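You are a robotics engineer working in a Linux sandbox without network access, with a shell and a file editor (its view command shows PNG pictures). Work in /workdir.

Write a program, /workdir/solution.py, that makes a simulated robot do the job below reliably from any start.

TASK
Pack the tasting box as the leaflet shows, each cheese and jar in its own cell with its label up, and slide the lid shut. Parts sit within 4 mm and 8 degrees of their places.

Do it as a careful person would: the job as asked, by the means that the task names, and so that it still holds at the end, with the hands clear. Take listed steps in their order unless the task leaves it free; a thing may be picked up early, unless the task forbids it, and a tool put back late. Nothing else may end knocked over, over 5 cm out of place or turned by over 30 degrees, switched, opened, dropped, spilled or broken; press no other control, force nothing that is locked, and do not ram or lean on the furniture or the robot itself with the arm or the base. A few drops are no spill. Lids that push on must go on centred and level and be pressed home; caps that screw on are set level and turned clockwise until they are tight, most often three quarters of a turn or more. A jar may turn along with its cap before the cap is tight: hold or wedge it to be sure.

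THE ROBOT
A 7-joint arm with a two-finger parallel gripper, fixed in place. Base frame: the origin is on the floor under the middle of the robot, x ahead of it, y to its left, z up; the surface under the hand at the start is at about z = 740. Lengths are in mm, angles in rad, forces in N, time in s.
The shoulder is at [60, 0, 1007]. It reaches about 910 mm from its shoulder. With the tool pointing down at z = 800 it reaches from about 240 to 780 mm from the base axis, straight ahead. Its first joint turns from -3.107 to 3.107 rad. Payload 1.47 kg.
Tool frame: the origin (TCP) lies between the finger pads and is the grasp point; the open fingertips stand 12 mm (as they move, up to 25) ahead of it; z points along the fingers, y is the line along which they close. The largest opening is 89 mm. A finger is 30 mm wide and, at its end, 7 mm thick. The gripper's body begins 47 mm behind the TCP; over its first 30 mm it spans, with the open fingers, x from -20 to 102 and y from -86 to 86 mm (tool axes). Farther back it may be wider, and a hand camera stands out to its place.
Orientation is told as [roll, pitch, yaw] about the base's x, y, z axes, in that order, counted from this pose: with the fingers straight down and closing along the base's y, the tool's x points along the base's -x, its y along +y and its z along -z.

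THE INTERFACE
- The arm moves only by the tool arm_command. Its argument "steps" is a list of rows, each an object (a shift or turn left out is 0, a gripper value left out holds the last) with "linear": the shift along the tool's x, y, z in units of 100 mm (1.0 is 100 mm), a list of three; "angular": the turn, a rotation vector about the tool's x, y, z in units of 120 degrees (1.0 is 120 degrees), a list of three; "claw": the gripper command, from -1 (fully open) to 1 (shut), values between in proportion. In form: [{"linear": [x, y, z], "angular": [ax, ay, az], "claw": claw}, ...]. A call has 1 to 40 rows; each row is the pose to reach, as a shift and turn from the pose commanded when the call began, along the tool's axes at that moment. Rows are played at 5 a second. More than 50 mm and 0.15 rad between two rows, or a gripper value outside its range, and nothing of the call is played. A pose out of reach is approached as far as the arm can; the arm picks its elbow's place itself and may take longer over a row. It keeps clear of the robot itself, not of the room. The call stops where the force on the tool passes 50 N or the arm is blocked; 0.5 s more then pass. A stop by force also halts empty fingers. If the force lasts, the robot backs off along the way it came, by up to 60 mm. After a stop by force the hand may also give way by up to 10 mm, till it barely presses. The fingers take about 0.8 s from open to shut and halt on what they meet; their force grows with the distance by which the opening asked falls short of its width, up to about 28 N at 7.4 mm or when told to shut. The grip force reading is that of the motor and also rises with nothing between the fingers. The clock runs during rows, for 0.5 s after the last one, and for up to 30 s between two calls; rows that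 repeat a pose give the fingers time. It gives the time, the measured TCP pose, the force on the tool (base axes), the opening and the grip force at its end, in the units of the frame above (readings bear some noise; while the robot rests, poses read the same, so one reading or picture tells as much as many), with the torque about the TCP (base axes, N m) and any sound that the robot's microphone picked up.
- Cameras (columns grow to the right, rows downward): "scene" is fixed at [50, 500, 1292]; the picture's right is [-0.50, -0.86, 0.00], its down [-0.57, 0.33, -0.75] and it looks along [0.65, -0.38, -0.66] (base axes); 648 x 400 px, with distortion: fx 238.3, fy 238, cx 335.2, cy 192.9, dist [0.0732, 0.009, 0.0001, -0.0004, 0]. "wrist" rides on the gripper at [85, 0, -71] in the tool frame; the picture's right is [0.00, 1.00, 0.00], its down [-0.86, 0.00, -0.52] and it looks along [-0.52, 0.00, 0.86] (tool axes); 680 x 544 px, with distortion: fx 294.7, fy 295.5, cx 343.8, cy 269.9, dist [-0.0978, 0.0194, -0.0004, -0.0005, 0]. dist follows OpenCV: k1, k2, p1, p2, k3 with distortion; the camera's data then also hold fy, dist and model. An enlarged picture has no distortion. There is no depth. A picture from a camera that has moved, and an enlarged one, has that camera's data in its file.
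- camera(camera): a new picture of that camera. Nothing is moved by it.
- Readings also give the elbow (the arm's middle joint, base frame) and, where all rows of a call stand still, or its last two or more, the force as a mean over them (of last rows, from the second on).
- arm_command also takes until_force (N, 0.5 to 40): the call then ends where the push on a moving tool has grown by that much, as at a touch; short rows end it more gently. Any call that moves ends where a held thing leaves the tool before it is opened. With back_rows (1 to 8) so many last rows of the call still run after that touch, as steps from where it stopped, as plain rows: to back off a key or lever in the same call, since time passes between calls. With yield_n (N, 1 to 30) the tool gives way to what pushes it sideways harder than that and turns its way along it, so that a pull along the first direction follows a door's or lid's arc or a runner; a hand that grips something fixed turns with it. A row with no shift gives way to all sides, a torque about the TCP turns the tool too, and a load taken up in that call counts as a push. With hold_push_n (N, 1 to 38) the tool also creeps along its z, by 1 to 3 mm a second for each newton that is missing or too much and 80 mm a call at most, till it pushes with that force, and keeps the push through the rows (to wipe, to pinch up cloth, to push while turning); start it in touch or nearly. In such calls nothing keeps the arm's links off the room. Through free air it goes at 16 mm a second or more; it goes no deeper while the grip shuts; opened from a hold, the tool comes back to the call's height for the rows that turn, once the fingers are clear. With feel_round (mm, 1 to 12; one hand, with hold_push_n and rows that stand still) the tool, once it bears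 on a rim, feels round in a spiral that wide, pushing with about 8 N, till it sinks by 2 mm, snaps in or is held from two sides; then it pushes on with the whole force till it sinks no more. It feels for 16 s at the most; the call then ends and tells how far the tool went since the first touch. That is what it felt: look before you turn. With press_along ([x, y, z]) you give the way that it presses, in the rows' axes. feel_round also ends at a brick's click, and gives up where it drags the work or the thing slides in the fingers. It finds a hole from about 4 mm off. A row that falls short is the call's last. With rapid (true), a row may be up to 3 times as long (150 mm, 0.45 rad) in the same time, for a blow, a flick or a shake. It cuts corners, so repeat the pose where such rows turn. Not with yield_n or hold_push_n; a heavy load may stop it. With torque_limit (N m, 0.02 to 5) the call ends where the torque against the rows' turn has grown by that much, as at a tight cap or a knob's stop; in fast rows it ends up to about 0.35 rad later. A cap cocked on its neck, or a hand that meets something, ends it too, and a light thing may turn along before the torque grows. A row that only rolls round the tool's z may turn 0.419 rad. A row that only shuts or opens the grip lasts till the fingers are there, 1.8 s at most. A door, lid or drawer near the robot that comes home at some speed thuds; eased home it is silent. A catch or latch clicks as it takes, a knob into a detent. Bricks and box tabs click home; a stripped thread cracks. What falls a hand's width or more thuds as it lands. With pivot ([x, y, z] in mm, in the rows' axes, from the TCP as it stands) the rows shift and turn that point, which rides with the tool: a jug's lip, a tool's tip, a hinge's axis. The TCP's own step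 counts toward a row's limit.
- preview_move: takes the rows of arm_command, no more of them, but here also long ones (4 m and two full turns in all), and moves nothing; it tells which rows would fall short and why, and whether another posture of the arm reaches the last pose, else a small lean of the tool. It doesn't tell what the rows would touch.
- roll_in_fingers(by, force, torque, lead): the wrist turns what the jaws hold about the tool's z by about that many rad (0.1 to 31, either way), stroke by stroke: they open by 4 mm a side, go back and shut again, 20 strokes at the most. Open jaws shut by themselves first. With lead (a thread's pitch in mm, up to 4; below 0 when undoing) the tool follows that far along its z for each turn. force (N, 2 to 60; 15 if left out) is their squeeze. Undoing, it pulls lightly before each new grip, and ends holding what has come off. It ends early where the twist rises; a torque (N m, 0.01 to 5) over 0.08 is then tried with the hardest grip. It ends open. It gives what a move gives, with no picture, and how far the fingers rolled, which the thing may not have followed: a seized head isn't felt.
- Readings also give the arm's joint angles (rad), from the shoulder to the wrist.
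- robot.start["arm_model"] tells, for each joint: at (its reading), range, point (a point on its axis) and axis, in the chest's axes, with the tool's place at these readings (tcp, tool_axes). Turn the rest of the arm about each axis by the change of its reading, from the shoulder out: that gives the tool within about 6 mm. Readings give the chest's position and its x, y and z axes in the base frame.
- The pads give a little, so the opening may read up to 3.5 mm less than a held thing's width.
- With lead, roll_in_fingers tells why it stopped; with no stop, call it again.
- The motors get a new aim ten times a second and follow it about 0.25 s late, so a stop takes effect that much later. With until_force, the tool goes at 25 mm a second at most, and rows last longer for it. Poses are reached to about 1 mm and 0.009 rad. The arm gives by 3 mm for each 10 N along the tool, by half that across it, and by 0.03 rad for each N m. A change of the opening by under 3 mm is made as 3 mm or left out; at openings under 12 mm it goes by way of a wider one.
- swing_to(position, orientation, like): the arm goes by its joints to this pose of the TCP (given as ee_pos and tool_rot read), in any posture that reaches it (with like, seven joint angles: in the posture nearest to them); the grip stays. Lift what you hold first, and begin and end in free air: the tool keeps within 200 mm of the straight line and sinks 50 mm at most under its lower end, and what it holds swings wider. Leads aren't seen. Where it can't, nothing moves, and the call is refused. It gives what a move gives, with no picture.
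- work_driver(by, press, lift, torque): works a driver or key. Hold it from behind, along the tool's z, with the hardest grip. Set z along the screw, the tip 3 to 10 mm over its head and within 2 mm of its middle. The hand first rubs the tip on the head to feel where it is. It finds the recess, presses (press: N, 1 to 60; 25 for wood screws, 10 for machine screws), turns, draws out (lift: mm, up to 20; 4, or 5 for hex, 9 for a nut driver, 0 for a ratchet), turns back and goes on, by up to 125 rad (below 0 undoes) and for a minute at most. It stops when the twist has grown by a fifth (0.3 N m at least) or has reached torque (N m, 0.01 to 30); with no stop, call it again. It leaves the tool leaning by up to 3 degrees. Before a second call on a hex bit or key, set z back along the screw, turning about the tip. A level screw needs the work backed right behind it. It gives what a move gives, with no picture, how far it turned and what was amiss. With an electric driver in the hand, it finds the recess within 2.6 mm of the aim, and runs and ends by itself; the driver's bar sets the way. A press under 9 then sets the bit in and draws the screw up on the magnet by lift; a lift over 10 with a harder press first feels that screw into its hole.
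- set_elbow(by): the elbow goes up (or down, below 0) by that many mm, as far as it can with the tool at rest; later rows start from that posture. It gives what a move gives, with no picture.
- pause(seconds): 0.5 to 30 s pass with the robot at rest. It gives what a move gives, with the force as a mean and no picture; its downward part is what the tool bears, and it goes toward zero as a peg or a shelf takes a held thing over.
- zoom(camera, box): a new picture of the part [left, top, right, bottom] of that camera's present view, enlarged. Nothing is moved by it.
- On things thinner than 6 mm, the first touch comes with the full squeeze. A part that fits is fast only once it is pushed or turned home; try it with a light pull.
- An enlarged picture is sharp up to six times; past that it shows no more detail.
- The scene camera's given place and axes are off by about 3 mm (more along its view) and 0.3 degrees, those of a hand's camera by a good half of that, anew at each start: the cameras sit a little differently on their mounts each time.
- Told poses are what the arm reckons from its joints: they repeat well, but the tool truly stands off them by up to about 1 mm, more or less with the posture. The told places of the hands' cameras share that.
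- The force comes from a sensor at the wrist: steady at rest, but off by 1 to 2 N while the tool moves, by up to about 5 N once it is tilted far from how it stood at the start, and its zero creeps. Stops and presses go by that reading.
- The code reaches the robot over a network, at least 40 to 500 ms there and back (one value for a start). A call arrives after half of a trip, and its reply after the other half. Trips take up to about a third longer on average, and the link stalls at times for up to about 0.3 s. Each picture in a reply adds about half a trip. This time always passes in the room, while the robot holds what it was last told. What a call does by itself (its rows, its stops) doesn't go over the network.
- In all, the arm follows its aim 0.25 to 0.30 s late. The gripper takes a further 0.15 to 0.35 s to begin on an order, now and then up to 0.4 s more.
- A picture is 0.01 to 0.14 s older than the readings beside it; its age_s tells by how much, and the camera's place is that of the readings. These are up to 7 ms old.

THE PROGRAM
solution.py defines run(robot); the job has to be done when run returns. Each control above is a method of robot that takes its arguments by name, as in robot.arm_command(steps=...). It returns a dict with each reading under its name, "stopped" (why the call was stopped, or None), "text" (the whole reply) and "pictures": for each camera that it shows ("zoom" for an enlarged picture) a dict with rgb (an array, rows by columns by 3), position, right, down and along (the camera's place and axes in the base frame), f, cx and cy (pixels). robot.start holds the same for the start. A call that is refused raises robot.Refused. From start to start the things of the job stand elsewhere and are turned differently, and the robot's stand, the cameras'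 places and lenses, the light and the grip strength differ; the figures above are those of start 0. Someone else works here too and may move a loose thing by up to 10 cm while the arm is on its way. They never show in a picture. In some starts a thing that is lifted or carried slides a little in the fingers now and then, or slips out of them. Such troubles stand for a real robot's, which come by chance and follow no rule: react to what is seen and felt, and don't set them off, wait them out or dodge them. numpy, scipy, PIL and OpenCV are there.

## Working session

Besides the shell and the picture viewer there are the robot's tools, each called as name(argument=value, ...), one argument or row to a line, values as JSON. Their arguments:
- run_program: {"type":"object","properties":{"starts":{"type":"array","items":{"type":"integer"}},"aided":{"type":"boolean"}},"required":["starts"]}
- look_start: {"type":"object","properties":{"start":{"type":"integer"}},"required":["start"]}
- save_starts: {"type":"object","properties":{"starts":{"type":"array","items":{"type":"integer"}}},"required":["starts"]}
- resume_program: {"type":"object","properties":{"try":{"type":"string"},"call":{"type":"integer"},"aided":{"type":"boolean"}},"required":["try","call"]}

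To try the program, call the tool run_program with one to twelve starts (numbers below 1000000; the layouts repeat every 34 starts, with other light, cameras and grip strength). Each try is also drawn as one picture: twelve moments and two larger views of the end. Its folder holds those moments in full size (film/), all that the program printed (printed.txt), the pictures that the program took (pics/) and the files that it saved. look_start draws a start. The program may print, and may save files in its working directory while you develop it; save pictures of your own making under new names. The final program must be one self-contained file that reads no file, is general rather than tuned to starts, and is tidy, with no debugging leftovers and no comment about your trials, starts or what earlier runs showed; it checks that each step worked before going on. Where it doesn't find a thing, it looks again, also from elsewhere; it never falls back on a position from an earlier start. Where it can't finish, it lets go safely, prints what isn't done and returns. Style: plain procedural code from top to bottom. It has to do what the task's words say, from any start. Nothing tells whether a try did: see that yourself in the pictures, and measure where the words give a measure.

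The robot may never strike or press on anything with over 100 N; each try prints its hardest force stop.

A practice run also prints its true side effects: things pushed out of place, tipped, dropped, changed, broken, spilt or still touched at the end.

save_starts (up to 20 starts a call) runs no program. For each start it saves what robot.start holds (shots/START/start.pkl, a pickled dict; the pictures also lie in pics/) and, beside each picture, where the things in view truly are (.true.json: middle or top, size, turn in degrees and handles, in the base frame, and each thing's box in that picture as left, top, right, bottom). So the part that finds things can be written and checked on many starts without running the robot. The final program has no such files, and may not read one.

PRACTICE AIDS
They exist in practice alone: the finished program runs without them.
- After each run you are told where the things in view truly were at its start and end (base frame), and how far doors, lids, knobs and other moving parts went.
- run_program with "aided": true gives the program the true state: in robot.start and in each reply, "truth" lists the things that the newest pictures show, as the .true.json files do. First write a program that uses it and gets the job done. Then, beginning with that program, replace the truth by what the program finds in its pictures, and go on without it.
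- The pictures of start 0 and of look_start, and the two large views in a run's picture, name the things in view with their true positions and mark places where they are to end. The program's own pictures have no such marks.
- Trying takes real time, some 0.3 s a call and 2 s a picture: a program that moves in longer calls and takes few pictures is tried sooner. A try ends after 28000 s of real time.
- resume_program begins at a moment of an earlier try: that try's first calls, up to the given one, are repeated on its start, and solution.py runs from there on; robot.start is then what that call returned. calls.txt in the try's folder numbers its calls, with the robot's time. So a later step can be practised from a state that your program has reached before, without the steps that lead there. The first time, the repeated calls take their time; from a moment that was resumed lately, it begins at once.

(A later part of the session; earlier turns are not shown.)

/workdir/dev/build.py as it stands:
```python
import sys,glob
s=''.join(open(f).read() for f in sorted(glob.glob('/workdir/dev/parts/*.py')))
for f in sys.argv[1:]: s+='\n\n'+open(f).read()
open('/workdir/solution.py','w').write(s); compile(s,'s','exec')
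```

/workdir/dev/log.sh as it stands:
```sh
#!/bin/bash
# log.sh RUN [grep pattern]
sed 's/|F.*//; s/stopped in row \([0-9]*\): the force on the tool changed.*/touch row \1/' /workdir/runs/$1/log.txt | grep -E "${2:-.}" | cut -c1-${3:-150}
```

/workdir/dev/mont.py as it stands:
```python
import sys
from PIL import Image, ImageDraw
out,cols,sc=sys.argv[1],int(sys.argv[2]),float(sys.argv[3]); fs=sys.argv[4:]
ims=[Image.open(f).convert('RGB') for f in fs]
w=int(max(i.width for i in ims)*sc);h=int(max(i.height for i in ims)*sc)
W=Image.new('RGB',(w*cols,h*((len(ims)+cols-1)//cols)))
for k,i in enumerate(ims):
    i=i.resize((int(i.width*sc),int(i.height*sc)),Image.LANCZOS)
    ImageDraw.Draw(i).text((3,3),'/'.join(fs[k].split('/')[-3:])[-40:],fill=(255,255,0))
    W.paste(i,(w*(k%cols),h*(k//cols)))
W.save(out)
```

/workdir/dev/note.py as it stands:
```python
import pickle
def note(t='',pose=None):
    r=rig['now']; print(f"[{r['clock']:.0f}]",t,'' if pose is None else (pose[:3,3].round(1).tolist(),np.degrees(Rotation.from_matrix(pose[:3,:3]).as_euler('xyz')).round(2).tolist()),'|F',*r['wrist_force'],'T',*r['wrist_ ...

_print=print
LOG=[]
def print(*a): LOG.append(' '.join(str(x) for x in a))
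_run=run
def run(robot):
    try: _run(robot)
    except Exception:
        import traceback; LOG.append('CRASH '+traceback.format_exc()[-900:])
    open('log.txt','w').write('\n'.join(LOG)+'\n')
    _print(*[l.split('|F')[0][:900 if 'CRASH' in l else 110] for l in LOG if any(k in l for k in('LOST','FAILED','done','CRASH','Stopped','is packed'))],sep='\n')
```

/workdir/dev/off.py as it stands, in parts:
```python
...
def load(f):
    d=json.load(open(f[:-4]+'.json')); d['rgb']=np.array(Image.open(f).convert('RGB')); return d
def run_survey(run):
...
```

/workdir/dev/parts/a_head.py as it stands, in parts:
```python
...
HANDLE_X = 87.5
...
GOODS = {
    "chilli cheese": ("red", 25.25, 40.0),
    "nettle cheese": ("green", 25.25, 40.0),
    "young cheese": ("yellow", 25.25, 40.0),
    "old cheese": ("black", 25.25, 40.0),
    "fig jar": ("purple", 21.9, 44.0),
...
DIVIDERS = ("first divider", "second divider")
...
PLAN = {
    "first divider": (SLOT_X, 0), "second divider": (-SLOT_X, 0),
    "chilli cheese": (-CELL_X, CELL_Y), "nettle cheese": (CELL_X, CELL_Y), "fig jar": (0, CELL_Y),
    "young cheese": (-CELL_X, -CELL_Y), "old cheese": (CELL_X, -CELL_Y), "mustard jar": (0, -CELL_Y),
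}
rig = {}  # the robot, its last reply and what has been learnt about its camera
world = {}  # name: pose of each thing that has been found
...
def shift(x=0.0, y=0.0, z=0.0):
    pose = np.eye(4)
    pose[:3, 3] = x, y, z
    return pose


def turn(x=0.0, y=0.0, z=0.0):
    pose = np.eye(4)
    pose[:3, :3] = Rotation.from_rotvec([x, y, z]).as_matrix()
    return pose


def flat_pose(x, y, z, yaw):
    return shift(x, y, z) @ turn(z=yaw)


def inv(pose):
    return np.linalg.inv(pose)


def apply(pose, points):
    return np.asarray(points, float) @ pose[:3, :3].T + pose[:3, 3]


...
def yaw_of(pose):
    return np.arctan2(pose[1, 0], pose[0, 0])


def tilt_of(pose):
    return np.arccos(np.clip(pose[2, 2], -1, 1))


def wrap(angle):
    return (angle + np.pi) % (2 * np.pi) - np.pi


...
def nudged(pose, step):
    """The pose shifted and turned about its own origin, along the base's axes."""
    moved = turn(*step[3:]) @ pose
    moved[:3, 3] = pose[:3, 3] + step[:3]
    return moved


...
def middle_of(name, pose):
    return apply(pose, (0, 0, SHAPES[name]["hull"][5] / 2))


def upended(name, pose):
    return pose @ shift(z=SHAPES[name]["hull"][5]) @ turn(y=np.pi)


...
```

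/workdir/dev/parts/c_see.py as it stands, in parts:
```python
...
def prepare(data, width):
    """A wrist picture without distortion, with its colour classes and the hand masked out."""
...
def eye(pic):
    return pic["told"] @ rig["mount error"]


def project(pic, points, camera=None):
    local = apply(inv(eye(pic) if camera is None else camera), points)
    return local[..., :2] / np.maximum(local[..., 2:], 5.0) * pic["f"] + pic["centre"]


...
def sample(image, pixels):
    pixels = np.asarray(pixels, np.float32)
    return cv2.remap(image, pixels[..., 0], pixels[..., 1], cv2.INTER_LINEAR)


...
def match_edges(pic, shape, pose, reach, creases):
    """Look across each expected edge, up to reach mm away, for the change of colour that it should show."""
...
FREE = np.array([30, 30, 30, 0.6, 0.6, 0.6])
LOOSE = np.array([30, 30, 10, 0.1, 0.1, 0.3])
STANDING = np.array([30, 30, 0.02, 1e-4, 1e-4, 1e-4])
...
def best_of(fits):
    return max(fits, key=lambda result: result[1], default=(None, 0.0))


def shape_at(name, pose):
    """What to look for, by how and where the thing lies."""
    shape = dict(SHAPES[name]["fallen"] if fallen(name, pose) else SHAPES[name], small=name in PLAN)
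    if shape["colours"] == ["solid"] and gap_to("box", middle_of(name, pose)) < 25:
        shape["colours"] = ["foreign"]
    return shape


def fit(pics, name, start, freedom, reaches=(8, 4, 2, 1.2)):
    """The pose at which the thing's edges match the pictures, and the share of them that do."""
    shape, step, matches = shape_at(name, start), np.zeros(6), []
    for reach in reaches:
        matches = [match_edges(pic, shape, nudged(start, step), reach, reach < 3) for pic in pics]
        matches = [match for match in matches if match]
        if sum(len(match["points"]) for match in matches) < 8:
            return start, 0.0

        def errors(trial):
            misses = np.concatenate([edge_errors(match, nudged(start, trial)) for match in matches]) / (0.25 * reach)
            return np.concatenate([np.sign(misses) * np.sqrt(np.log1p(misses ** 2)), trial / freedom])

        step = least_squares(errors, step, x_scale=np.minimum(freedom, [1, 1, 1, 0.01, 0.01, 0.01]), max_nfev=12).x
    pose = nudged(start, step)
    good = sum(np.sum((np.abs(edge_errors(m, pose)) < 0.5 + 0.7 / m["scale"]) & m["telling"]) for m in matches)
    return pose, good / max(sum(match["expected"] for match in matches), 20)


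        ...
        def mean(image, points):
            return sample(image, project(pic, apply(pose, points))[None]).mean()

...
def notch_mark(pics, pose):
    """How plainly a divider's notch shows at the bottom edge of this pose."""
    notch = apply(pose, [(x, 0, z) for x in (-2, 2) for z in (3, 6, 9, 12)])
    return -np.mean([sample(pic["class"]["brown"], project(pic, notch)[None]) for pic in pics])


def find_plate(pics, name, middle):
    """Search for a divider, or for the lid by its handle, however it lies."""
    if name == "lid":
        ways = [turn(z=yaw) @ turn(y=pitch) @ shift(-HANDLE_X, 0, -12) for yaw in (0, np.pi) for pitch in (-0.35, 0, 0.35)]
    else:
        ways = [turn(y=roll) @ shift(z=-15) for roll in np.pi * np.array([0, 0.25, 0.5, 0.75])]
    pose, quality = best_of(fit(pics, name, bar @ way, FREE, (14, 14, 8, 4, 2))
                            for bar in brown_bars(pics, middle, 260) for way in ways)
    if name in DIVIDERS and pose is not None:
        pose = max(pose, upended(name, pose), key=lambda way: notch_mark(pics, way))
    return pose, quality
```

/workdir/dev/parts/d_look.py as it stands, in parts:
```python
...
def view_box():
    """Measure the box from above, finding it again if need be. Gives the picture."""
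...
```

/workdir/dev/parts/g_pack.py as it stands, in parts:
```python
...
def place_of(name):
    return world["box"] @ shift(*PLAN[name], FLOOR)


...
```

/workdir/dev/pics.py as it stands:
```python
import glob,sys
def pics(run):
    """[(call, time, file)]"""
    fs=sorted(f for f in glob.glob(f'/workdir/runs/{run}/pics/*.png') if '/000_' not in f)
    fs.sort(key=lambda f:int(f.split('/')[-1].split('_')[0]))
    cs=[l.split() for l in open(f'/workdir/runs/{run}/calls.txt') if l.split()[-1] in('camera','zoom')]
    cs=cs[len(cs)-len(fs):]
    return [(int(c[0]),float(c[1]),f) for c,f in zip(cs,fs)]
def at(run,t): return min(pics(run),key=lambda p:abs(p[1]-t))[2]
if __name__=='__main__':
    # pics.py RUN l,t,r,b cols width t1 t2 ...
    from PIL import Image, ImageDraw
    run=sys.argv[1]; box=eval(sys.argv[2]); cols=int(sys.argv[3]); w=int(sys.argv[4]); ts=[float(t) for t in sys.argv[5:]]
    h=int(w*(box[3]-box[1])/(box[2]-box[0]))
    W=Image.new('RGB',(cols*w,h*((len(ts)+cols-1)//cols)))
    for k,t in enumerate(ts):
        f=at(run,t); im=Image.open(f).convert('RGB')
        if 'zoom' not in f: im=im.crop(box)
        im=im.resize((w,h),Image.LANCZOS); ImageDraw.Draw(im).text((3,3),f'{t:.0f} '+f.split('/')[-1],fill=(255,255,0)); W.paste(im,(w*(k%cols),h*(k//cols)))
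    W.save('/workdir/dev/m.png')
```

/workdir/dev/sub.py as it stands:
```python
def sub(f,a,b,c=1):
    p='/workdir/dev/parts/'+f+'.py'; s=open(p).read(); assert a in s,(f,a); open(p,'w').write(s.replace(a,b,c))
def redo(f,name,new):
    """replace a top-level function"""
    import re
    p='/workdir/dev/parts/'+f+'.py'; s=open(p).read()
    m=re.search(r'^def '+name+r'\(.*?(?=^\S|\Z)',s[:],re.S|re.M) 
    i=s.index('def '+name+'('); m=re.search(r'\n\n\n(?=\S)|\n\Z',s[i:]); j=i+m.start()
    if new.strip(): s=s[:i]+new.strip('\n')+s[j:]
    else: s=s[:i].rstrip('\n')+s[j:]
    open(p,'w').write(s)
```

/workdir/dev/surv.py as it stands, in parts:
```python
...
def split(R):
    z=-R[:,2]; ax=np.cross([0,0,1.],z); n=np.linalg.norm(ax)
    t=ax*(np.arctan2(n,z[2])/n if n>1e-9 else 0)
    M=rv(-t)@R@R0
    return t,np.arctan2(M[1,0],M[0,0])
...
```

```bash
cd /workdir; dev/log.sh 034_start16 'take|LOST|INJ|TRUTH|bad|miss|set down|sits|press|draw|spot f' 170; echo; dev/log.sh 034_start14 'take|LOST|INJ|TRUTH|bad|miss|set down|sits|press|draw' 170
```

```text
[64] take first divider [683.89, 0.74, 786.57, -0.72, 0.0, 0.0]  
[72] spot first divider q 1.00 moved 2.9 ([587.3, 465.6, 746.0], [0.0, -0.0, 91.25]) 
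[90] INJECTED first divider ([-218.8, 119.7, 64.4], [3.38, 2.06, -170.86]) 
[90] LOST first divider ([588.2, 482.9, 804.3], [3.38, 2.06, 99.61]) 
[112] TRUTH [([586.0, 527.0, 761.0], -88.0, 0), ([571.0, 496.0, 748.0], -36.0, 90)] est [571.0, 495.7, 749.0] tilt 85  
[130] take first divider [721.86, 0.81, 787.45, -0.78, -0.07, -0.07]  
[139] spot first divider q 1.00 moved 5.3 ([586.1, 526.7, 746.0], [0.0, -0.0, 91.7]) 
[156] INJECTED first divider ([-229.5, 115.1, 58.7], [1.43, -3.72, 176.7]) 
[156] LOST first divider ([583.0, 494.1, 798.7], [1.42, -3.71, 87.08]) 
[231] TRUTH [([580.0, 495.0, 765.0], -91.0, 0), ([570.0, 497.0, 748.0], 92.0, 90)] est [612.5, 490.3, 776.9] tilt 136  
[251] take first divider [688.35, 0.76, 831.35, -0.43, 0.0, 0.0]  
[267] spot first divider q 0.32 moved 5.4 ([621.4, 491.7, 787.8], [140.91, 21.52, -99.61]) 
[339] TRUTH [([580.0, 495.0, 765.0], -91.0, 0), ([570.0, 497.0, 748.0], 92.0, 90)] est [584.3, 482.2, 788.5] tilt 113  
[339] take first divider [654.46, 0.77, 832.06, -0.37, 0.0, -0.0]  
[348] spot first divider q 0.39 moved 15.8 ([581.4, 482.4, 794.3], [132.61, 54.97, -120.91]) 
[422] TRUTH [([580.0, 495.0, 765.0], -91.0, 0), ([570.0, 497.0, 748.0], 92.0, 90)] est [593.7, 483.7, 783.3] tilt 140  
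[422] take first divider [663.93, 0.77, 827.81, -0.41, -0.0, -0.0]  
[431] spot first divider q 0.46 moved 11.5 ([595.8, 488.1, 794.8], [150.05, 28.12, -97.78]) 
[431] take first divider [676.12, 0.8, 827.81, -0.68, 0.0, 0.0]  
[433] spot first divider q 0.44 moved 1.3 ([595.0, 489.2, 794.8], [150.05, 28.12, -98.66]) 
[507] TRUTH [([580.0, 495.0, 765.0], -91.0, 0), ([570.0, 497.0, 748.0], 92.0, 90)] est [641.1, 499.8, 754.0] tilt 135  
[507] take first divider [713.38, 0.74, 811.94, -0.42, -0.06, -0.14]  
[514] spot first divider q 0.18 moved 4.9 ([646.2, 494.5, 764.6], [139.32, 21.26, -101.25]) 
[646] TRUTH [([580.0, 495.0, 765.0], -91.0, 0), ([570.0, 497.0, 748.0], 92.0, 90)] est [633.1, 503.6, 801.0] tilt 90  
[646] take first divider [756.59, 0.73, 829.89, -0.51, -0.15, -0.26]  
[653] spot first divider q 0.14 moved 14.5 ([634.1, 497.7, 801.0], [90.0, 0.0, -120.92]) 
[725] TRUTH [([580.0, 495.0, 765.0], -91.0, 0), ([570.0, 497.0, 748.0], 92.0, 90)] est [614.5, 491.2, 774.5] tilt 131  
[725] take first divider [685.84, 0.75, 824.81, -0.33, 0.0, 0.0]  
[734] spot first divider q 0.14 moved 48.8 ([671.8, 494.3, 784.3], [141.08, 32.97, -113.91]) 
[809] TRUTH [([580.0, 495.0, 765.0], -91.0, 0), ([570.0, 497.0, 748.0], 92.0, 90)] est [583.0, 484.0, 790.0] tilt 136  
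[809] take first divider [659.01, 0.79, 836.14, -0.49, 0.0, 0.0]  
[818] spot first divider q 0.36 moved 11.2 ([584.9, 486.6, 800.7], [147.08, 31.07, -101.1]) 
[842] TRUTH [([580.0, 495.0, 765.0], -91.0, 0), ([570.0, 497.0, 748.0], 92.0, 90)] est [581.9, 495.9, 764.9] tilt 8  
[842] take first divider [673.42, 0.83, 787.04, -0.85, 0.0, 0.0]  
[852] spot first divider q 0.37 moved 1.0 ([579.1, 496.7, 750.0], [6.57, -3.7, 88.35]) 
[876] TRUTH [([580.0, 495.0, 765.0], -91.0, 0), ([570.0, 497.0, 748.0], 92.0, 90)] est [580.6, 492.8, 768.8] tilt 6  
[876] take first divider [668.49, 0.83, 790.33, -0.81, 0.0, 0.0]  
[886] spot first divider q 0.67 moved 6.0 ([578.7, 487.2, 753.9], [6.05, -1.17, 97.47]) 
[897] bad grip  
[899] missed first divider  
    draw_aside(name)
  File "solution.py", line 1484, in draw_aside
    pose, room = pressing_pose(name), room_map(name)
  File "solution.py", line 1478, in pressing_pose

[59] take first divider [703.28, 0.54, 786.56, -0.42, 0.0, 0.0]  
[82] INJECTED first divider ([-231.7, 83.7, 67.9], [4.24, -10.17, 179.59]) 
[82] LOST first divider ([636.8, 341.8, 807.9], [4.25, -10.17, 90.8]) 
[105] TRUTH [([647.0, 333.0, 748.0], -58.0, 90), ([647.0, 298.0, 761.0], -84.0, 0)] est [646.6, 336.3, 746.6] tilt 54  
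[124] take first divider [680.77, 0.46, 786.56, -0.31, -0.0, -0.0]  
[154] INJECTED first divider ([-205.7, 94.5, 68.5], [3.84, 5.15, -178.13]) 
[154] LOST first divider ([648.8, 316.3, 808.5], [3.85, 5.14, 93.08]) 
[175] TRUTH [([647.0, 333.0, 748.0], 98.0, 90), ([665.0, 319.0, 755.0], -85.0, 77)] est [664.3, 318.7, 757.5] tilt 76  
[193] take first divider [743.06, 0.45, 773.7, -0.34, -0.05, -0.14]  
[228] set down ([2.6, -0.2, 1.3], [-0.06, 0.11, -0.13]) 
[254] TRUTH [([647.0, 333.0, 748.0], 86.0, 90), ([511.0, 439.0, 742.0], -129.0, 90)] est [510.6, 439.3, 742.0] tilt 90  
[273] take first divider [629.26, 0.77, 765.25, -1.46, 0.0, 0.0]  
[303] set down ([-0.2, -0.6, -0.3], [-0.18, -0.0, -0.25]) 
[307] take first divider [566.87, 0.42, 822.05, -0.4, -1.04, 0.44]  
[360] pressed ([0.6, -0.5, 0.1], [0.0, 0.13, -0.0]) 
[362] sits first divider q 0.98 ([-0.6, 0.3, 0.0], [0.0, -0.0, 179.8]) 
[390] draw [-40.   0.   0.] [6.7561e+02 5.2000e-01 7.7248e+02 0.0000e+00 0.0000e+00 0.0000e+00]  
[426] TRUTH [([608.0, 333.0, 748.0], 121.0, 90), ([560.0, 77.0, 760.0], 91.0, 0)] est [608.0, 335.0, 744.3] tilt 49  
[445] take second divider [687.3, 0.52, 764.3, -0.42, -0.0, 0.0]  
[472] TRUTH [([608.0, 333.0, 748.0], 121.0, 90), ([560.0, 77.0, 760.0], 91.0, 0)] est [608.0, 334.4, 744.9] tilt 53  
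[472] take second divider [685.54, 0.52, 764.77, -0.41, 0.0, -0.0]  
[503] TRUTH [([608.0, 333.0, 748.0], 121.0, 90), ([560.0, 77.0, 760.0], 91.0, 0)] est [608.0, 335.1, 744.4] tilt 49  
[503] take second divider [685.87, 0.52, 764.5, -0.42, -0.0, 0.0]  
[534] TRUTH [([608.0, 333.0, 748.0], 121.0, 90), ([560.0, 77.0, 760.0], 91.0, 0)] est [608.0, 335.2, 744.4] tilt 47  
[534] take second divider [685.92, 0.52, 764.4, -0.42, -0.0, 0.0]  
[565] TRUTH [([608.0, 333.0, 748.0], 121.0, 90), ([560.0, 77.0, 760.0], 91.0, 0)] est [607.9, 334.8, 744.8] tilt 50  
[565] take second divider [685.67, 0.52, 764.68, -0.41, -0.0, 0.0]  
[596] TRUTH [([608.0, 333.0, 748.0], 121.0, 90), ([560.0, 77.0, 760.0], 91.0, 0)] est [607.8, 334.4, 745.1] tilt 53  
[596] take second divider [685.39, 0.52, 764.87, -0.41, -0.0, 0.0]  
[626] TRUTH [([608.0, 333.0, 748.0], 121.0, 90), ([560.0, 77.0, 760.0], 91.0, 0)] est [607.8, 334.7, 744.8] tilt 51  
[626] take second divider [685.58, 0.52, 764.78, -0.41, 0.0, -0.0]  
[657] TRUTH [([608.0, 333.0, 748.0], 121.0, 90), ([560.0, 77.0, 760.0], 91.0, 0)] est [607.9, 334.4, 744.8] tilt 54  
[657] take second divider [685.53, 0.52, 764.54, -0.41, 0.0, -0.0]  
[688] TRUTH [([608.0, 333.0, 748.0], 121.0, 90), ([560.0, 77.0, 760.0], 91.0, 0)] est [607.8, 334.7, 744.9] tilt 51  
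[688] take second divider [685.56, 0.52, 764.86, -0.41, 0.0, -0.0]  
[719] TRUTH [([608.0, 333.0, 748.0], 121.0, 90), ([560.0, 77.0, 760.0], 91.0, 0)] est [608.1, 335.0, 744.4] tilt 48  
[719] take second divider [685.91, 0.52, 764.46, -0.41, -0.0, 0.0]  
[749] TRUTH [([608.0, 333.0, 748.0], 121.0, 90), ([560.0, 77.0, 760.0], 91.0, 0)] est [607.9, 334.6, 744.3] tilt 52  
[767] draw [-39.   7.   0.] [6.4270e+02 5.5000e-01 7.7017e+02 0.0000e+00 0.0000e+00 0.0000e+00]  
[805] TRUTH [([572.0, 339.0, 748.0], 125.0, 90), ([560.0, 77.0, 760.0], 91.0, 0)] est [571.5, 338.5, 747.7] tilt 103  
[819] take second divider [613.55, 0.59, 767.55, -0.49, 0.0, -0.0]  
[833] missed second divider  
[835] take second divider [619.55, 0.58, 771.18, -0.48, 0.14, 0.27]  
[847] missed second divider  
[849] take second divider [657.22, 0.55, 767.03, -0.45, 0.0, -0.0]  
[857] missed second divider  
[860] take second divider [650.88, 0.56, 770.66, -0.45, -0.13, -0.27]  
[868] missed second divider  
[870] take second divider [573.48, 0.62, 768.08, -0.52, -0.0, 0.0]  
[893] set down ([0.9, -0.8, 0.9], [-0.1, -0.11, -0.14]) 
[916] TRUTH [([476.0, 437.0, 742.0], 53.0, 90), ([560.0, 77.0, 760.0], 91.0, 0)] est [476.1, 437.0, 742.0] tilt 90  
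[933] take second divider [603.48, 0.81, 765.25, -1.46, -0.0, 0.0]  
[961] set down ([-0.2, 0.2, 0.3], [0.26, -0.01, 0.24]) 
[965] take second divider [567.33, 0.42, 821.97, -0.39, -1.04, 0.43]  
[1012] sits second divider q 0.96 ([0.3, 0.6, 0.0], [0.0, -0.0, -179.95]) 
```

```bash
cd /workdir && python3 - <<'E'
import sys; sys.path.insert(0,'dev')
from pics import pics
for run,t in (('034_start16',170),('034_start14',400)):
    print([(round(p[1]),p[2].split('/')[-1]) for p in pics(run) if t-15<p[1]<t+30])
E
python3 dev/pics.py 034_start16 140,60,540,400 4 340 160 165 170 175 ; cp dev/m.png dev/m1.png; python3 dev/pics.py 034_start14 140,60,540,400 4 340 410 415 420 425; python3 dev/mont.py dev/m.png 1 1 dev/m1.png dev/m.png
```

```text
[(163, '085_wrist.png'), (169, '089_wrist.png'), (174, '091_wrist.png'), (180, '095_wrist.png'), (187, '097_wrist.png'), (190, '100_wrist.png'), (194, '102_wrist.png'), (197, '104_wrist.png')]
[(388, '214_wrist.png'), (391, '217_wrist.png'), (412, '226_wrist.png'), (416, '228_wrist.png'), (422, '231_wrist.png'), (427, '233_wrist.png'), (428, '234_wrist.png')]
```

View /workdir/dev/m.png

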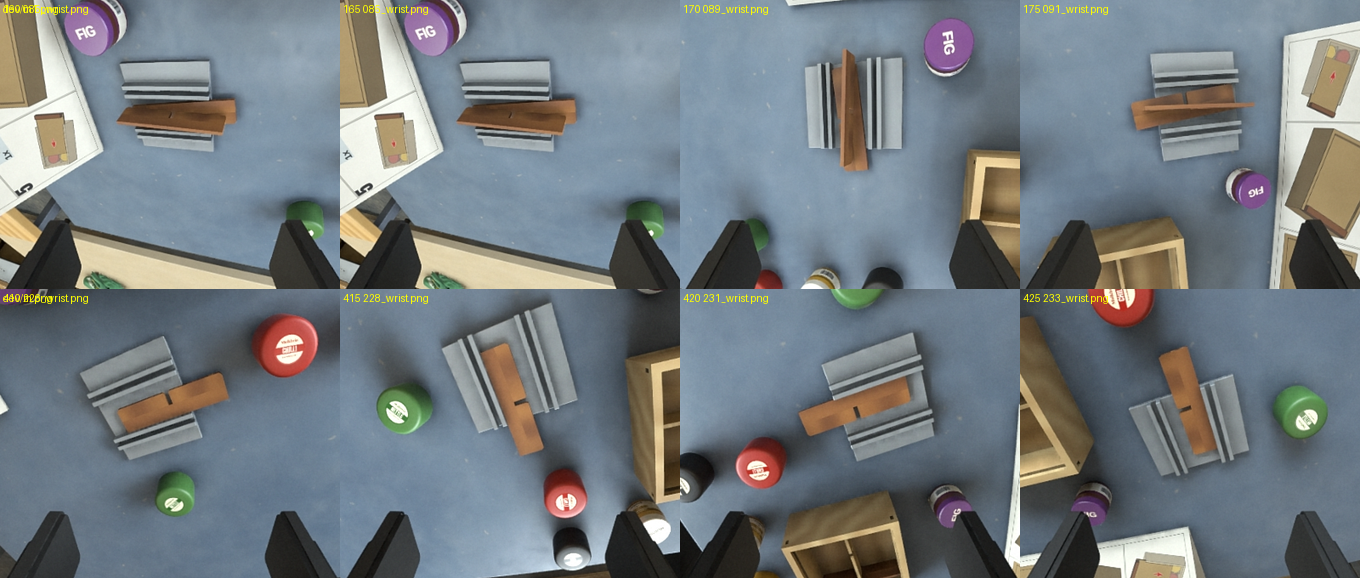

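```bash
cd /workdir && cat > dev/e.py <<'E'
exec(open('/workdir/dev/sub.py').read())
sub('c_see','''    shape, step, matches = shape_at(name, start), np.zeros(6), []
    for reach in reaches:
        matches = [match_edges(pic, shape, nudged(start, step), reach, reach < 3) for pic in pics]
''','''    step, matches = np.zeros(6), []
    for reach in reaches:
        pose = nudged(start, step)
        matches = [match_edges(pic, shape_at(name, pose), pose, reach, reach < 3) for pic in pics]
''')
E
python3 dev/e.py; cat > dev/t_div.py <<'E'
exec(open('dev/off.py').read())
sys.path.insert(0,'dev'); from pics import pics as runpics
import re
from multiprocessing import Pool
def note(*a): pass
cases=[]
for run in sys.argv[1:]:
    L=open(f'runs/{run}/log.txt').read().split('\n'); last=None
    cal=eval(re.search(r'calibrated (\[.*?\])',' '.join(L)).group(1))
    near=[float(re.match(r'\[(\d+)',l).group(1)) for l in L if 'nearby' in l]
    for l in L:
        if 'TRUTH' in l:
            t=float(re.match(r'\[(\d+)',l).group(1)); tr=eval(re.search(r'TRUTH (\[.*?\]) est',l).group(1))
            if tr!=last and len(tr)==2: cases.append((run,t,tr,cal))
            last=tr
def one(c):
    run,t,tr,cal=c
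    run_survey(run); rig['mount error']=shift(*cal)
    fs=[p for p in runpics(run) if p[1]<t+1.2][-5:-1]
    pics=[prepare(load(p[2]),88.8) for p in fs]
    low=min(tr,key=lambda x:np.hypot(*(np.array(x[0][:2])-np.mean([eye(p)[:2,3] for p in pics],0))))
    world['box']=shift(2000,0,740)
    t0=time.time()
    pose,q=find_plate(pics,DIVIDERS[0],np.array(low[0][:2]))
    return run,t,tr,middle_of(DIVIDERS[0],pose).round(1).tolist(),round(np.degrees(tilt_of(pose))),round(float(q),2),round(time.time()-t0,1)
for r in Pool(2).map(one,cases): print(*r)
E
python3 dev/t_div.py 034_start14 034_start16 034_start18 033_start16 033_start18
```

```text
034_start14 105.0 [([647.0, 333.0, 748.0], -58.0, 90), ([647.0, 298.0, 761.0], -84.0, 0)] [647.7, 298.3, 757.5] 3 0.88 1.3
034_start14 175.0 [([647.0, 333.0, 748.0], 98.0, 90), ([665.0, 319.0, 755.0], -85.0, 77)] [658.0, 321.8, 773.3] 76 0.28 0.7
034_start14 254.0 [([647.0, 333.0, 748.0], 86.0, 90), ([511.0, 439.0, 742.0], -129.0, 90)] [510.2, 439.6, 738.7] 93 0.89 1.2
034_start14 426.0 [([608.0, 333.0, 748.0], 121.0, 90), ([560.0, 77.0, 760.0], 91.0, 0)] [608.1, 332.9, 747.7] 77 0.77 1.3
034_start14 805.0 [([572.0, 339.0, 748.0], 125.0, 90), ([560.0, 77.0, 760.0], 91.0, 0)] [559.2, 74.8, 759.4] 8 0.66 1.3
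034_start14 916.0 [([476.0, 437.0, 742.0], 53.0, 90), ([560.0, 77.0, 760.0], 91.0, 0)] [476.6, 437.1, 739.1] 92 0.81 1.2
034_start16 112.0 [([586.0, 527.0, 761.0], -88.0, 0), ([571.0, 496.0, 748.0], -36.0, 90)] [586.2, 526.7, 759.2] 0 0.79 1.3
034_start16 231.0 [([580.0, 495.0, 765.0], -91.0, 0), ([570.0, 497.0, 748.0], 92.0, 90)] [570.0, 497.1, 746.5] 103 0.83 1.3
034_start18 98.0 [([537.0, 426.0, 761.0], -99.0, 8), ([524.0, 393.0, 748.0], 88.0, 90)] [537.3, 425.9, 760.0] 8 0.8 1.3
034_start18 151.0 [([536.0, 401.0, 752.0], -100.0, 90), ([523.0, 395.0, 748.0], 82.0, 90)] [533.7, 403.0, 758.1] 66 0.36 1.0
033_start16 120.0 [([586.0, 526.0, 761.0], -89.0, 0), ([592.0, 486.0, 753.0], -89.0, 68)] [592.3, 486.3, 751.4] 67 0.71 1.3
033_start16 188.0 [([580.0, 502.0, 752.0], -85.0, 90), ([592.0, 490.0, 748.0], -86.0, 90)] [760.7, 318.7, 801.6] 158 0.49 1.0
033_start16 320.0 [([584.0, 489.0, 752.0], -84.0, 90), ([597.0, 477.0, 748.0], -84.0, 90)] [754.2, 548.8, 787.4] 118 0.48 1.2
033_start18 97.0 [([510.0, 402.0, 748.0], -168.0, 90), ([528.0, 365.0, 761.0], -99.0, 0)] [527.2, 365.2, 760.2] 1 0.94 1.3
033_start18 151.0 [([509.0, 402.0, 748.0], 106.0, 90), ([534.0, 383.0, 756.0], -99.0, 77)] [533.9, 383.1, 756.1] 80 0.34 1.0
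033_start18 282.0 [([509.0, 415.0, 748.0], 85.0, 90), ([534.0, 391.0, 756.0], -98.0, 73)] [534.1, 389.9, 754.6] 87 0.47 1.3
033_start18 362.0 [([510.0, 413.0, 748.0], 91.0, 90), ([536.0, 395.0, 757.0], -99.0, 71)] [535.9, 395.1, 755.0] 79 0.67 1.0
```

```bash
cd /workdir && cat > dev/e.py <<'E'
exec(open('/workdir/dev/sub.py').read())
redo('c_see','find_plate','''
def find_plate(pics, name, middle):
    """Search for a divider, or for the lid by its handle, however it lies; a divider most likely lies flat."""
    if name == "lid":
        ways = [turn(z=yaw) @ turn(y=pitch) @ shift(-HANDLE_X, 0, -12) for yaw in (0, np.pi) for pitch in (-0.35, 0, 0.35)]
    else:
        ways = [turn(y=roll) @ shift(z=-15) for roll in np.pi * np.array([0, 0.25, 0.5, 0.75])]
    pose, quality = best_of(fit(pics, name, bar @ way, FREE, (14, 14, 8, 4, 2))
                            for bar in brown_bars(pics, middle, 260) for way in ways)
    if name == "lid" or pose is None:
        return pose, quality
    lying = flat_pose(*middle_of(name, pose), np.arctan2(-pose[0, 1], pose[1, 1])) @ ways[2]
    flat = fit(pics, name, lying, LEVEL, (8, 4, 2))
    if flat[1] > quality - 0.05:
        pose, quality = flat
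    return max(pose, upended(name, pose), key=lambda way: notch_mark(pics, way)), quality
''')
sub('c_see','''LOOSE = np.array''','''LEVEL = np.array([30, 30, 30, 1e-4, 1e-4, 0.3])
LOOSE = np.array''')
E
python3 dev/e.py; python3 dev/t_div.py 034_start14 034_start16 033_start18 | cut -c1-170
cat > dev/leaf.py <<'E'
_calibrate=calibrate
def calibrate():
    X,Z=np.meshgrid(np.arange(-210,210,1.0),np.arange(297,0,-1.0)); P=apply(world['leaflet'],np.dstack([X,0*X,Z]))
    pics=rig['survey']
    out=np.zeros(X.shape+(3,),np.float32)
    for p in sorted(pics,key=lambda p:sample(p['seen'],project(p,P)).mean()):
        m=sample(p['seen'],project(p,P))>0; out[m]=sample(p['rgb'],project(p,P))[m]
    cv2.imwrite('leaf.png',out[...,::-1].clip(0,255).astype('uint8'))
    _calibrate()
_shut=shut_lid
def shut_lid():
    pic=view_box(); cv2.imwrite('packed.png',pic['rgb'][...,::-1].clip(0,255).astype('uint8'))
    e=[]
    for n in PLAN:
        o=inv(place_of(n))@world[n]; e.append(round(float(np.hypot(*o[:2,3]) if n in GOODS else np.degrees(wrap(2*yaw_of(o))/2)),1))
    print('done packing',e)
    _shut()
E
python3 dev/build.py dev/note.py dev/leaf.py
```

```text
034_start14 105.0 [([647.0, 333.0, 748.0], -58.0, 90), ([647.0, 298.0, 761.0], -84.0, 0)] [647.7, 298.3, 757.5] 3 0.88 1.4
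034_start14 175.0 [([647.0, 333.0, 748.0], 98.0, 90), ([665.0, 319.0, 755.0], -85.0, 77)] [657.4, 322.6, 773.6] 90 0.24 0.8
034_start14 254.0 [([647.0, 333.0, 748.0], 86.0, 90), ([511.0, 439.0, 742.0], -129.0, 90)] [510.2, 439.6, 738.4] 90 0.86 1.3
034_start14 426.0 [([608.0, 333.0, 748.0], 121.0, 90), ([560.0, 77.0, 760.0], 91.0, 0)] [608.3, 333.2, 746.3] 90 0.74 1.4
034_start14 805.0 [([572.0, 339.0, 748.0], 125.0, 90), ([560.0, 77.0, 760.0], 91.0, 0)] [559.2, 74.8, 759.4] 8 0.66 1.4
034_start14 916.0 [([476.0, 437.0, 742.0], 53.0, 90), ([560.0, 77.0, 760.0], 91.0, 0)] [476.6, 437.1, 739.1] 92 0.81 1.3
034_start16 112.0 [([586.0, 527.0, 761.0], -88.0, 0), ([571.0, 496.0, 748.0], -36.0, 90)] [586.2, 526.7, 759.2] 0 0.79 1.3
034_start16 231.0 [([580.0, 495.0, 765.0], -91.0, 0), ([570.0, 497.0, 748.0], 92.0, 90)] [570.1, 497.2, 746.7] 90 0.83 1.3
033_start18 97.0 [([510.0, 402.0, 748.0], -168.0, 90), ([528.0, 365.0, 761.0], -99.0, 0)] [527.2, 365.2, 760.2] 1 0.94 1.5
033_start18 151.0 [([509.0, 402.0, 748.0], 106.0, 90), ([534.0, 383.0, 756.0], -99.0, 77)] [533.5, 382.1, 754.5] 90 0.33 1.0
033_start18 282.0 [([509.0, 415.0, 748.0], 85.0, 90), ([534.0, 391.0, 756.0], -98.0, 73)] [534.1, 389.9, 754.6] 87 0.47 1.3
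033_start18 362.0 [([510.0, 413.0, 748.0], 91.0, 90), ([536.0, 395.0, 757.0], -99.0, 71)] [535.9, 395.1, 755.0] 79 0.67 1.0
```

run_program(
  starts=[1,4,6,10,19,21,24,25,26,27],
)

```text
start 1: the program ran to its end; ended at 577 s after 275 calls; force stops 0; side effects: none; picture: runs/035_start1/film.png
truly, at the start (base frame, mm): open tasting box middle [700.0, 237.0, 773.0], turned 159.0 degrees; cross divider middle [539.0, 428.0, 761.0], turned -65.0 degrees; cross divider middle [564.0, 373.0, 761.0], turned -65.0 degrees; baby chilli cheese middle [387.0, 443.0, 760.0], turned -10.0 degrees; mini fig jam jar middle [244.0, 346.0, 762.0], turned 91.0 degrees; baby nettle cheese middle [362.0, 358.0, 760.0], turned -135.0 degrees; baby young cheese middle [352.0, 550.0, 760.0], turned -150.0 degrees; mini mustard jar middle [537.0, 95.0, 762.0], turned 55.0 degrees; baby old cheese middle [665.0, 33.0, 760.0], turned -177.0 degrees; sliding box lid middle [930.0, 31.0, 758.0], turned -143.0 degrees
truly, at the end (base frame, mm): open tasting box middle [642.0, 196.0, 773.0], turned 159.0 degrees; sliding box lid middle [639.0, 198.0, 803.0], turned 159.0 degrees; divider block middle [552.0, 400.0, 748.0], turned -65.0 degrees; leaflet middle [884.0, 417.0, 873.0], turned -40.0 degrees; lid rest middle [822.0, -46.0, 747.0], turned -75.0 degrees
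done packing [-0.1, -0.1, 2.1, 1.6, 1.4, 0.5, 2.5, 0.3]
The box is packed and shut.

start 4: the program ran to its end; ended at 658 s after 324 calls; force stops 0; side effects: none; picture: runs/035_start4/film.png
truly, at the start (base frame, mm): open tasting box middle [612.0, 118.0, 773.0], turned -105.0 degrees; cross divider middle [544.0, 366.0, 761.0], turned -38.0 degrees; cross divider middle [592.0, 330.0, 761.0], turned -38.0 degrees; baby chilli cheese middle [348.0, 478.0, 760.0], turned -58.0 degrees; mini fig jam jar middle [517.0, 475.0, 762.0], turned -37.0 degrees; baby nettle cheese middle [389.0, 356.0, 760.0], turned 31.0 degrees; baby young cheese middle [331.0, 291.0, 760.0], turned 16.0 degrees; mini mustard jar middle [450.0, 50.0, 762.0], turned 53.0 degrees; baby old cheese middle [409.0, 246.0, 760.0], turned 147.0 degrees; sliding box lid middle [804.0, -64.0, 760.0], turned 13.0 degrees
truly, at the end (base frame, mm): open tasting box middle [612.0, 121.0, 773.0], turned -105.0 degrees; sliding box lid middle [611.0, 118.0, 803.0], turned -105.0 degrees; divider block middle [568.0, 348.0, 748.0], turned -38.0 degrees; leaflet middle [887.0, 340.0, 873.0], turned -50.0 degrees; lid rest middle [788.0, -158.0, 747.0], turned -38.0 degrees
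done packing [-0.0, -0.0, 0.4, 1.5, 0.8, 0.6, 1.1, 1.0]
The box is packed and shut.

start 6: the program ran to its end; ended at 503 s after 295 calls; force stops 0; side effects: none; picture: runs/035_start6/film.png
truly, at the start (base frame, mm): open tasting box middle [209.0, -418.0, 773.0], turned 172.0 degrees; cross divider middle [472.0, -558.0, 761.0], turned -165.0 degrees; cross divider middle [415.0, -573.0, 761.0], turned -165.0 degrees; baby chilli cheese middle [466.0, -247.0, 760.0], turned 147.0 degrees; mini fig jam jar middle [369.0, -341.0, 762.0], turned 124.0 degrees; baby nettle cheese middle [418.0, -446.0, 760.0], turned 142.0 degrees; baby young cheese middle [268.0, -557.0, 760.0], turned -114.0 degrees; mini mustard jar middle [619.0, -418.0, 762.0], turned 157.0 degrees; baby old cheese middle [271.0, -282.0, 760.0], turned 38.0 degrees; sliding box lid middle [-42.0, -322.0, 763.0], turned -163.0 degrees
truly, at the end (base frame, mm): open tasting box middle [214.0, -420.0, 773.0], turned 172.0 degrees; sliding box lid middle [210.0, -420.0, 803.0], turned 172.0 degrees; leaflet middle [122.0, -728.0, 873.0], turned 173.0 degrees; divider block middle [444.0, -566.0, 748.0], turned -164.0 degrees; lid rest middle [-61.0, -284.0, 747.0], turned 145.0 degrees
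[354] LOST mustard jar ([520.0, -342.7, 797.6], [0.07, 0.09, 0.14]) 
done packing [0.4, 0.0, 0.6, 1.8, 1.0, 0.8, 0.3, 1.0]
The box is packed and shut.

start 10: the program ran to its end; ended at 659 s after 299 calls; force stops 0; side effects: none; picture: runs/035_start10/film.png
truly, at the start (base frame, mm): open tasting box middle [321.0, 140.0, 773.0], turned -111.0 degrees; cross divider middle [511.0, 468.0, 761.0], turned -125.0 degrees; cross divider middle [476.0, 419.0, 761.0], turned -125.0 degrees; baby chilli cheese middle [249.0, 538.0, 760.0], turned -146.0 degrees; mini fig jam jar middle [367.0, 331.0, 762.0], turned 3.0 degrees; baby nettle cheese middle [347.0, 417.0, 760.0], turned 70.0 degrees; baby young cheese middle [254.0, 321.0, 760.0], turned -64.0 degrees; mini mustard jar middle [419.0, 589.0, 762.0], turned -46.0 degrees; baby old cheese middle [342.0, 593.0, 760.0], turned -174.0 degrees; sliding box lid middle [378.0, -146.0, 763.0], turned 88.0 degrees; leaflet middle [627.0, 62.0, 873.0], turned -70.0 degrees; divider block middle [493.0, 444.0, 748.0], turned -125.0 degrees
truly, at the end (base frame, mm): open tasting box middle [323.0, 141.0, 773.0], turned -102.0 degrees; sliding box lid middle [322.0, 137.0, 803.0], turned -102.0 degrees; leaflet middle [627.0, 62.0, 873.0], turned -70.0 degrees; lid rest middle [337.0, -124.0, 747.0], turned -105.0 degrees; divider block middle [493.0, 444.0, 748.0], turned -126.0 degrees
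done packing [-0.5, 0.2, 1.7, 1.0, 1.6, 1.0, 0.4, 1.3]
The box is packed and shut.

start 19: the program ran to its end; ended at 682 s after 342 calls; force stops 0; side effects: none; picture: runs/035_start19/film.png
truly, at the start (base frame, mm): open tasting box middle [479.0, -8.0, 773.0], turned -91.0 degrees; cross divider middle [375.0, 369.0, 761.0], turned -71.0 degrees; cross divider middle [395.0, 312.0, 761.0], turned -71.0 degrees; baby chilli cheese middle [238.0, 340.0, 760.0], turned -3.0 degrees; mini fig jam jar middle [305.0, 108.0, 762.0], turned 62.0 degrees; baby nettle cheese middle [418.0, 174.0, 760.0], turned 117.0 degrees; baby young cheese middle [520.0, 458.0, 760.0], turned 164.0 degrees; mini mustard jar middle [455.0, 588.0, 762.0], turned 71.0 degrees; baby old cheese middle [272.0, 21.0, 760.0], turned -51.0 degrees; sliding box lid middle [318.0, -263.0, 762.0], turned -127.0 degrees; divider block middle [385.0, 341.0, 748.0], turned -71.0 degrees; leaflet middle [715.0, 43.0, 873.0], turned -98.0 degrees
truly, at the end (base frame, mm): open tasting box middle [480.0, -4.0, 773.0], turned -91.0 degrees; sliding box lid middle [480.0, -8.0, 803.0], turned -91.0 degrees; leaflet middle [715.0, 43.0, 873.0], turned -98.0 degrees; lid rest middle [264.0, -203.0, 747.0], turned -99.0 degrees; divider block middle [385.0, 342.0, 748.0], turned -71.0 degrees
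[353] LOST old cheese ([373.4, -57.0, 822.9], [0.11, 0.17, 21.59]) 
done packing [-0.4, -0.3, 1.1, 1.0, 1.5, 1.0, 0.8, 1.0]
The box is packed and shut.

start 21: the program ran to its end; ended at 639 s after 338 calls; force stops 0; side effects: none; picture: runs/035_start21/film.png
truly, at the start (base frame, mm): open tasting box middle [560.0, 252.0, 773.0], turned -167.0 degrees; cross divider middle [591.0, 517.0, 761.0], turned -99.0 degrees; cross divider middle [581.0, 458.0, 761.0], turned -99.0 degrees; baby chilli cheese middle [411.0, 558.0, 760.0], turned 47.0 degrees; mini fig jam jar middle [349.0, 636.0, 762.0], turned -99.0 degrees; baby nettle cheese middle [474.0, 661.0, 760.0], turned 50.0 degrees; baby young cheese middle [458.0, 446.0, 760.0], turned 57.0 degrees; mini mustard jar middle [561.0, 606.0, 762.0], turned 137.0 degrees; baby old cheese middle [370.0, 370.0, 760.0], turned -3.0 degrees; sliding box lid middle [566.0, -19.0, 761.0], turned -79.0 degrees; divider block middle [586.0, 488.0, 748.0], turned -99.0 degrees; leaflet middle [810.0, 225.0, 873.0], turned -83.0 degrees; lid rest middle [491.0, -14.0, 747.0], turned -106.0 degrees
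truly, at the end (base frame, mm): open tasting box middle [565.0, 251.0, 773.0], turned -167.0 degrees; sliding box lid middle [561.0, 251.0, 803.0], turned -167.0 degrees; leaflet middle [810.0, 225.0, 873.0], turned -83.0 degrees; divider block middle [586.0, 488.0, 748.0], turned -99.0 degrees; lid rest middle [491.0, -14.0, 747.0], turned -106.0 degrees
done packing [0.0, 0.4, 0.9, 1.9, 0.3, 0.9, 0.9, 1.0]
The box is packed and shut.

start 24: the program ran to its end; ended at 602 s after 318 calls; force stops 0; side effects: none; picture: runs/035_start24/film.png
truly, at the start (base frame, mm): open tasting box middle [546.0, 108.0, 773.0], turned -1.0 degrees; cross divider middle [565.0, 375.0, 761.0], turned -110.0 degrees; cross divider middle [545.0, 319.0, 761.0], turned -110.0 degrees; baby chilli cheese middle [362.0, 599.0, 760.0], turned -110.0 degrees; mini fig jam jar middle [351.0, 504.0, 762.0], turned 18.0 degrees; baby nettle cheese middle [404.0, 250.0, 760.0], turned -172.0 degrees; baby young cheese middle [303.0, 304.0, 760.0], turned -127.0 degrees; mini mustard jar middle [684.0, 472.0, 762.0], turned 82.0 degrees; baby old cheese middle [371.0, 131.0, 760.0], turned 40.0 degrees; sliding box lid middle [346.0, -27.0, 765.0], turned 96.0 degrees
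truly, at the end (base frame, mm): open tasting box middle [546.0, 106.0, 773.0], turned -81.0 degrees; sliding box lid middle [547.0, 103.0, 803.0], turned -81.0 degrees; leaflet middle [803.0, 91.0, 873.0], turned -89.0 degrees; divider block middle [555.0, 347.0, 748.0], turned -110.0 degrees; lid rest middle [370.0, -76.0, 747.0], turned -75.0 degrees
done packing [-2.2, -0.3, 0.7, 0.1, 0.6, 1.0, 1.3, 0.1]
The box is packed and shut.

start 25: the program ran to its end; ended at 649 s after 348 calls; force stops 0; side effects: none; picture: runs/035_start25/film.png
truly, at the start (base frame, mm): open tasting box middle [551.0, 162.0, 773.0], turned 92.0 degrees; cross divider middle [536.0, 454.0, 761.0], turned -63.0 degrees; cross divider middle [563.0, 400.0, 761.0], turned -63.0 degrees; baby chilli cheese middle [365.0, 656.0, 760.0], turned 148.0 degrees; mini fig jam jar middle [671.0, 292.0, 762.0], turned 39.0 degrees; baby nettle cheese middle [537.0, 572.0, 760.0], turned -146.0 degrees; baby young cheese middle [390.0, 432.0, 760.0], turned 92.0 degrees; mini mustard jar middle [400.0, 534.0, 762.0], turned 60.0 degrees; baby old cheese middle [422.0, 339.0, 760.0], turned 66.0 degrees; sliding box lid middle [374.0, -135.0, 759.0], turned 117.0 degrees; lid rest middle [387.0, -21.0, 747.0], turned -101.0 degrees
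truly, at the end (base frame, mm): open tasting box middle [550.0, 163.0, 773.0], turned 92.0 degrees; sliding box lid middle [550.0, 166.0, 803.0], turned 92.0 degrees; leaflet middle [847.0, 158.0, 873.0], turned -90.0 degrees; lid rest middle [387.0, -21.0, 747.0], turned -101.0 degrees; divider block middle [549.0, 428.0, 748.0], turned -63.0 degrees
done packing [-0.4, 0.2, 1.8, 2.5, 1.2, 1.6, 0.3, 1.9]
The box is packed and shut.

start 26: the program ran to its end; ended at 757 s after 405 calls; force stops 0; side effects: none; picture: runs/035_start26/film.png
truly, at the start (base frame, mm): open tasting box middle [490.0, 23.0, 773.0], turned 161.0 degrees; cross divider middle [660.0, 330.0, 761.0], turned -90.0 degrees; cross divider middle [660.0, 270.0, 761.0], turned -90.0 degrees; baby chilli cheese middle [711.0, 414.0, 760.0], turned 3.0 degrees; mini fig jam jar middle [687.0, 88.0, 762.0], turned 89.0 degrees; baby nettle cheese middle [593.0, 183.0, 760.0], turned -30.0 degrees; baby young cheese middle [389.0, 280.0, 760.0], turned 146.0 degrees; mini mustard jar middle [541.0, 348.0, 762.0], turned 11.0 degrees; baby old cheese middle [556.0, 431.0, 760.0], turned 28.0 degrees; sliding box lid middle [484.0, -334.0, 761.0], turned -131.0 degrees; lid rest middle [522.0, -255.0, 747.0], turned -121.0 degrees
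truly, at the end (base frame, mm): open tasting box middle [453.0, 1.0, 773.0], turned 120.0 degrees; sliding box lid middle [451.0, 4.0, 803.0], turned 120.0 degrees; lid rest middle [522.0, -255.0, 747.0], turned -121.0 degrees; leaflet middle [859.0, -1.0, 873.0], turned -84.0 degrees; divider block middle [660.0, 297.0, 748.0], turned -91.0 degrees
[80] LOST first divider ([659.8, 268.8, 804.7], [-0.11, 0.17, 89.91]) 
[382] LOST young cheese ([505.1, 156.1, 821.2], [0.11, 0.04, 6.81]) 
[461] LOST old cheese ([554.4, 430.0, 797.3], [0.04, 0.11, -16.7]) 
[509] LOST old cheese ([345.7, 246.9, 797.8], [-0.03, -0.23, -16.7]) 
done packing [0.0, 0.1, 0.7, 1.4, 1.4, 1.0, 1.7, 0.9]
The box is packed and shut.

start 27: the program ran to its end; ended at 1614 s after 688 calls; force stops 0; side effects: none; picture: runs/035_start27/film.png
truly, at the start (base frame, mm): open tasting box middle [449.0, 89.0, 773.0], turned 101.0 degrees; cross divider middle [612.0, 341.0, 761.0], turned -76.0 degrees; cross divider middle [627.0, 283.0, 761.0], turned -76.0 degrees; baby chilli cheese middle [526.0, 453.0, 760.0], turned -16.0 degrees; mini fig jam jar middle [478.0, 323.0, 762.0], turned -172.0 degrees; baby nettle cheese middle [372.0, 264.0, 760.0], turned -71.0 degrees; baby young cheese middle [332.0, 497.0, 760.0], turned -82.0 degrees; mini mustard jar middle [382.0, 412.0, 762.0], turned 3.0 degrees; baby old cheese middle [274.0, 275.0, 760.0], turned -2.0 degrees; sliding box lid middle [420.0, -128.0, 757.0], turned 177.0 degrees
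truly, at the end (base frame, mm): open tasting box middle [620.0, -510.0, 773.0], turned 148.0 degrees; baby chilli cheese middle [661.0, -569.0, 765.0], turned 31.0 degrees; baby young cheese middle [694.0, -515.0, 765.0], turned 168.0 degrees; sliding box lid middle [566.0, -477.0, 803.0], turned 148.0 degrees; lid rest middle [308.0, -216.0, 747.0], turned -86.0 degrees
[321] LOST young cheese ([413.4, 406.8, 819.8], [0.26, 0.33, -15.61]) 
done packing [0.2, -0.3, 1.2, 0.5, 0.8, 1.0, 0.3, 0.9]
[1304] LOST lid ([511.1, -215.6, 917.8], [0.4, 0.0, -80.37]) 
[1528] LOST lid ([503.9, -361.8, 907.0], [8.91, -8.1, -93.83]) 
Stopped: the box can't be brought to where there is room to work.
Not done: the lid is not shut.
```

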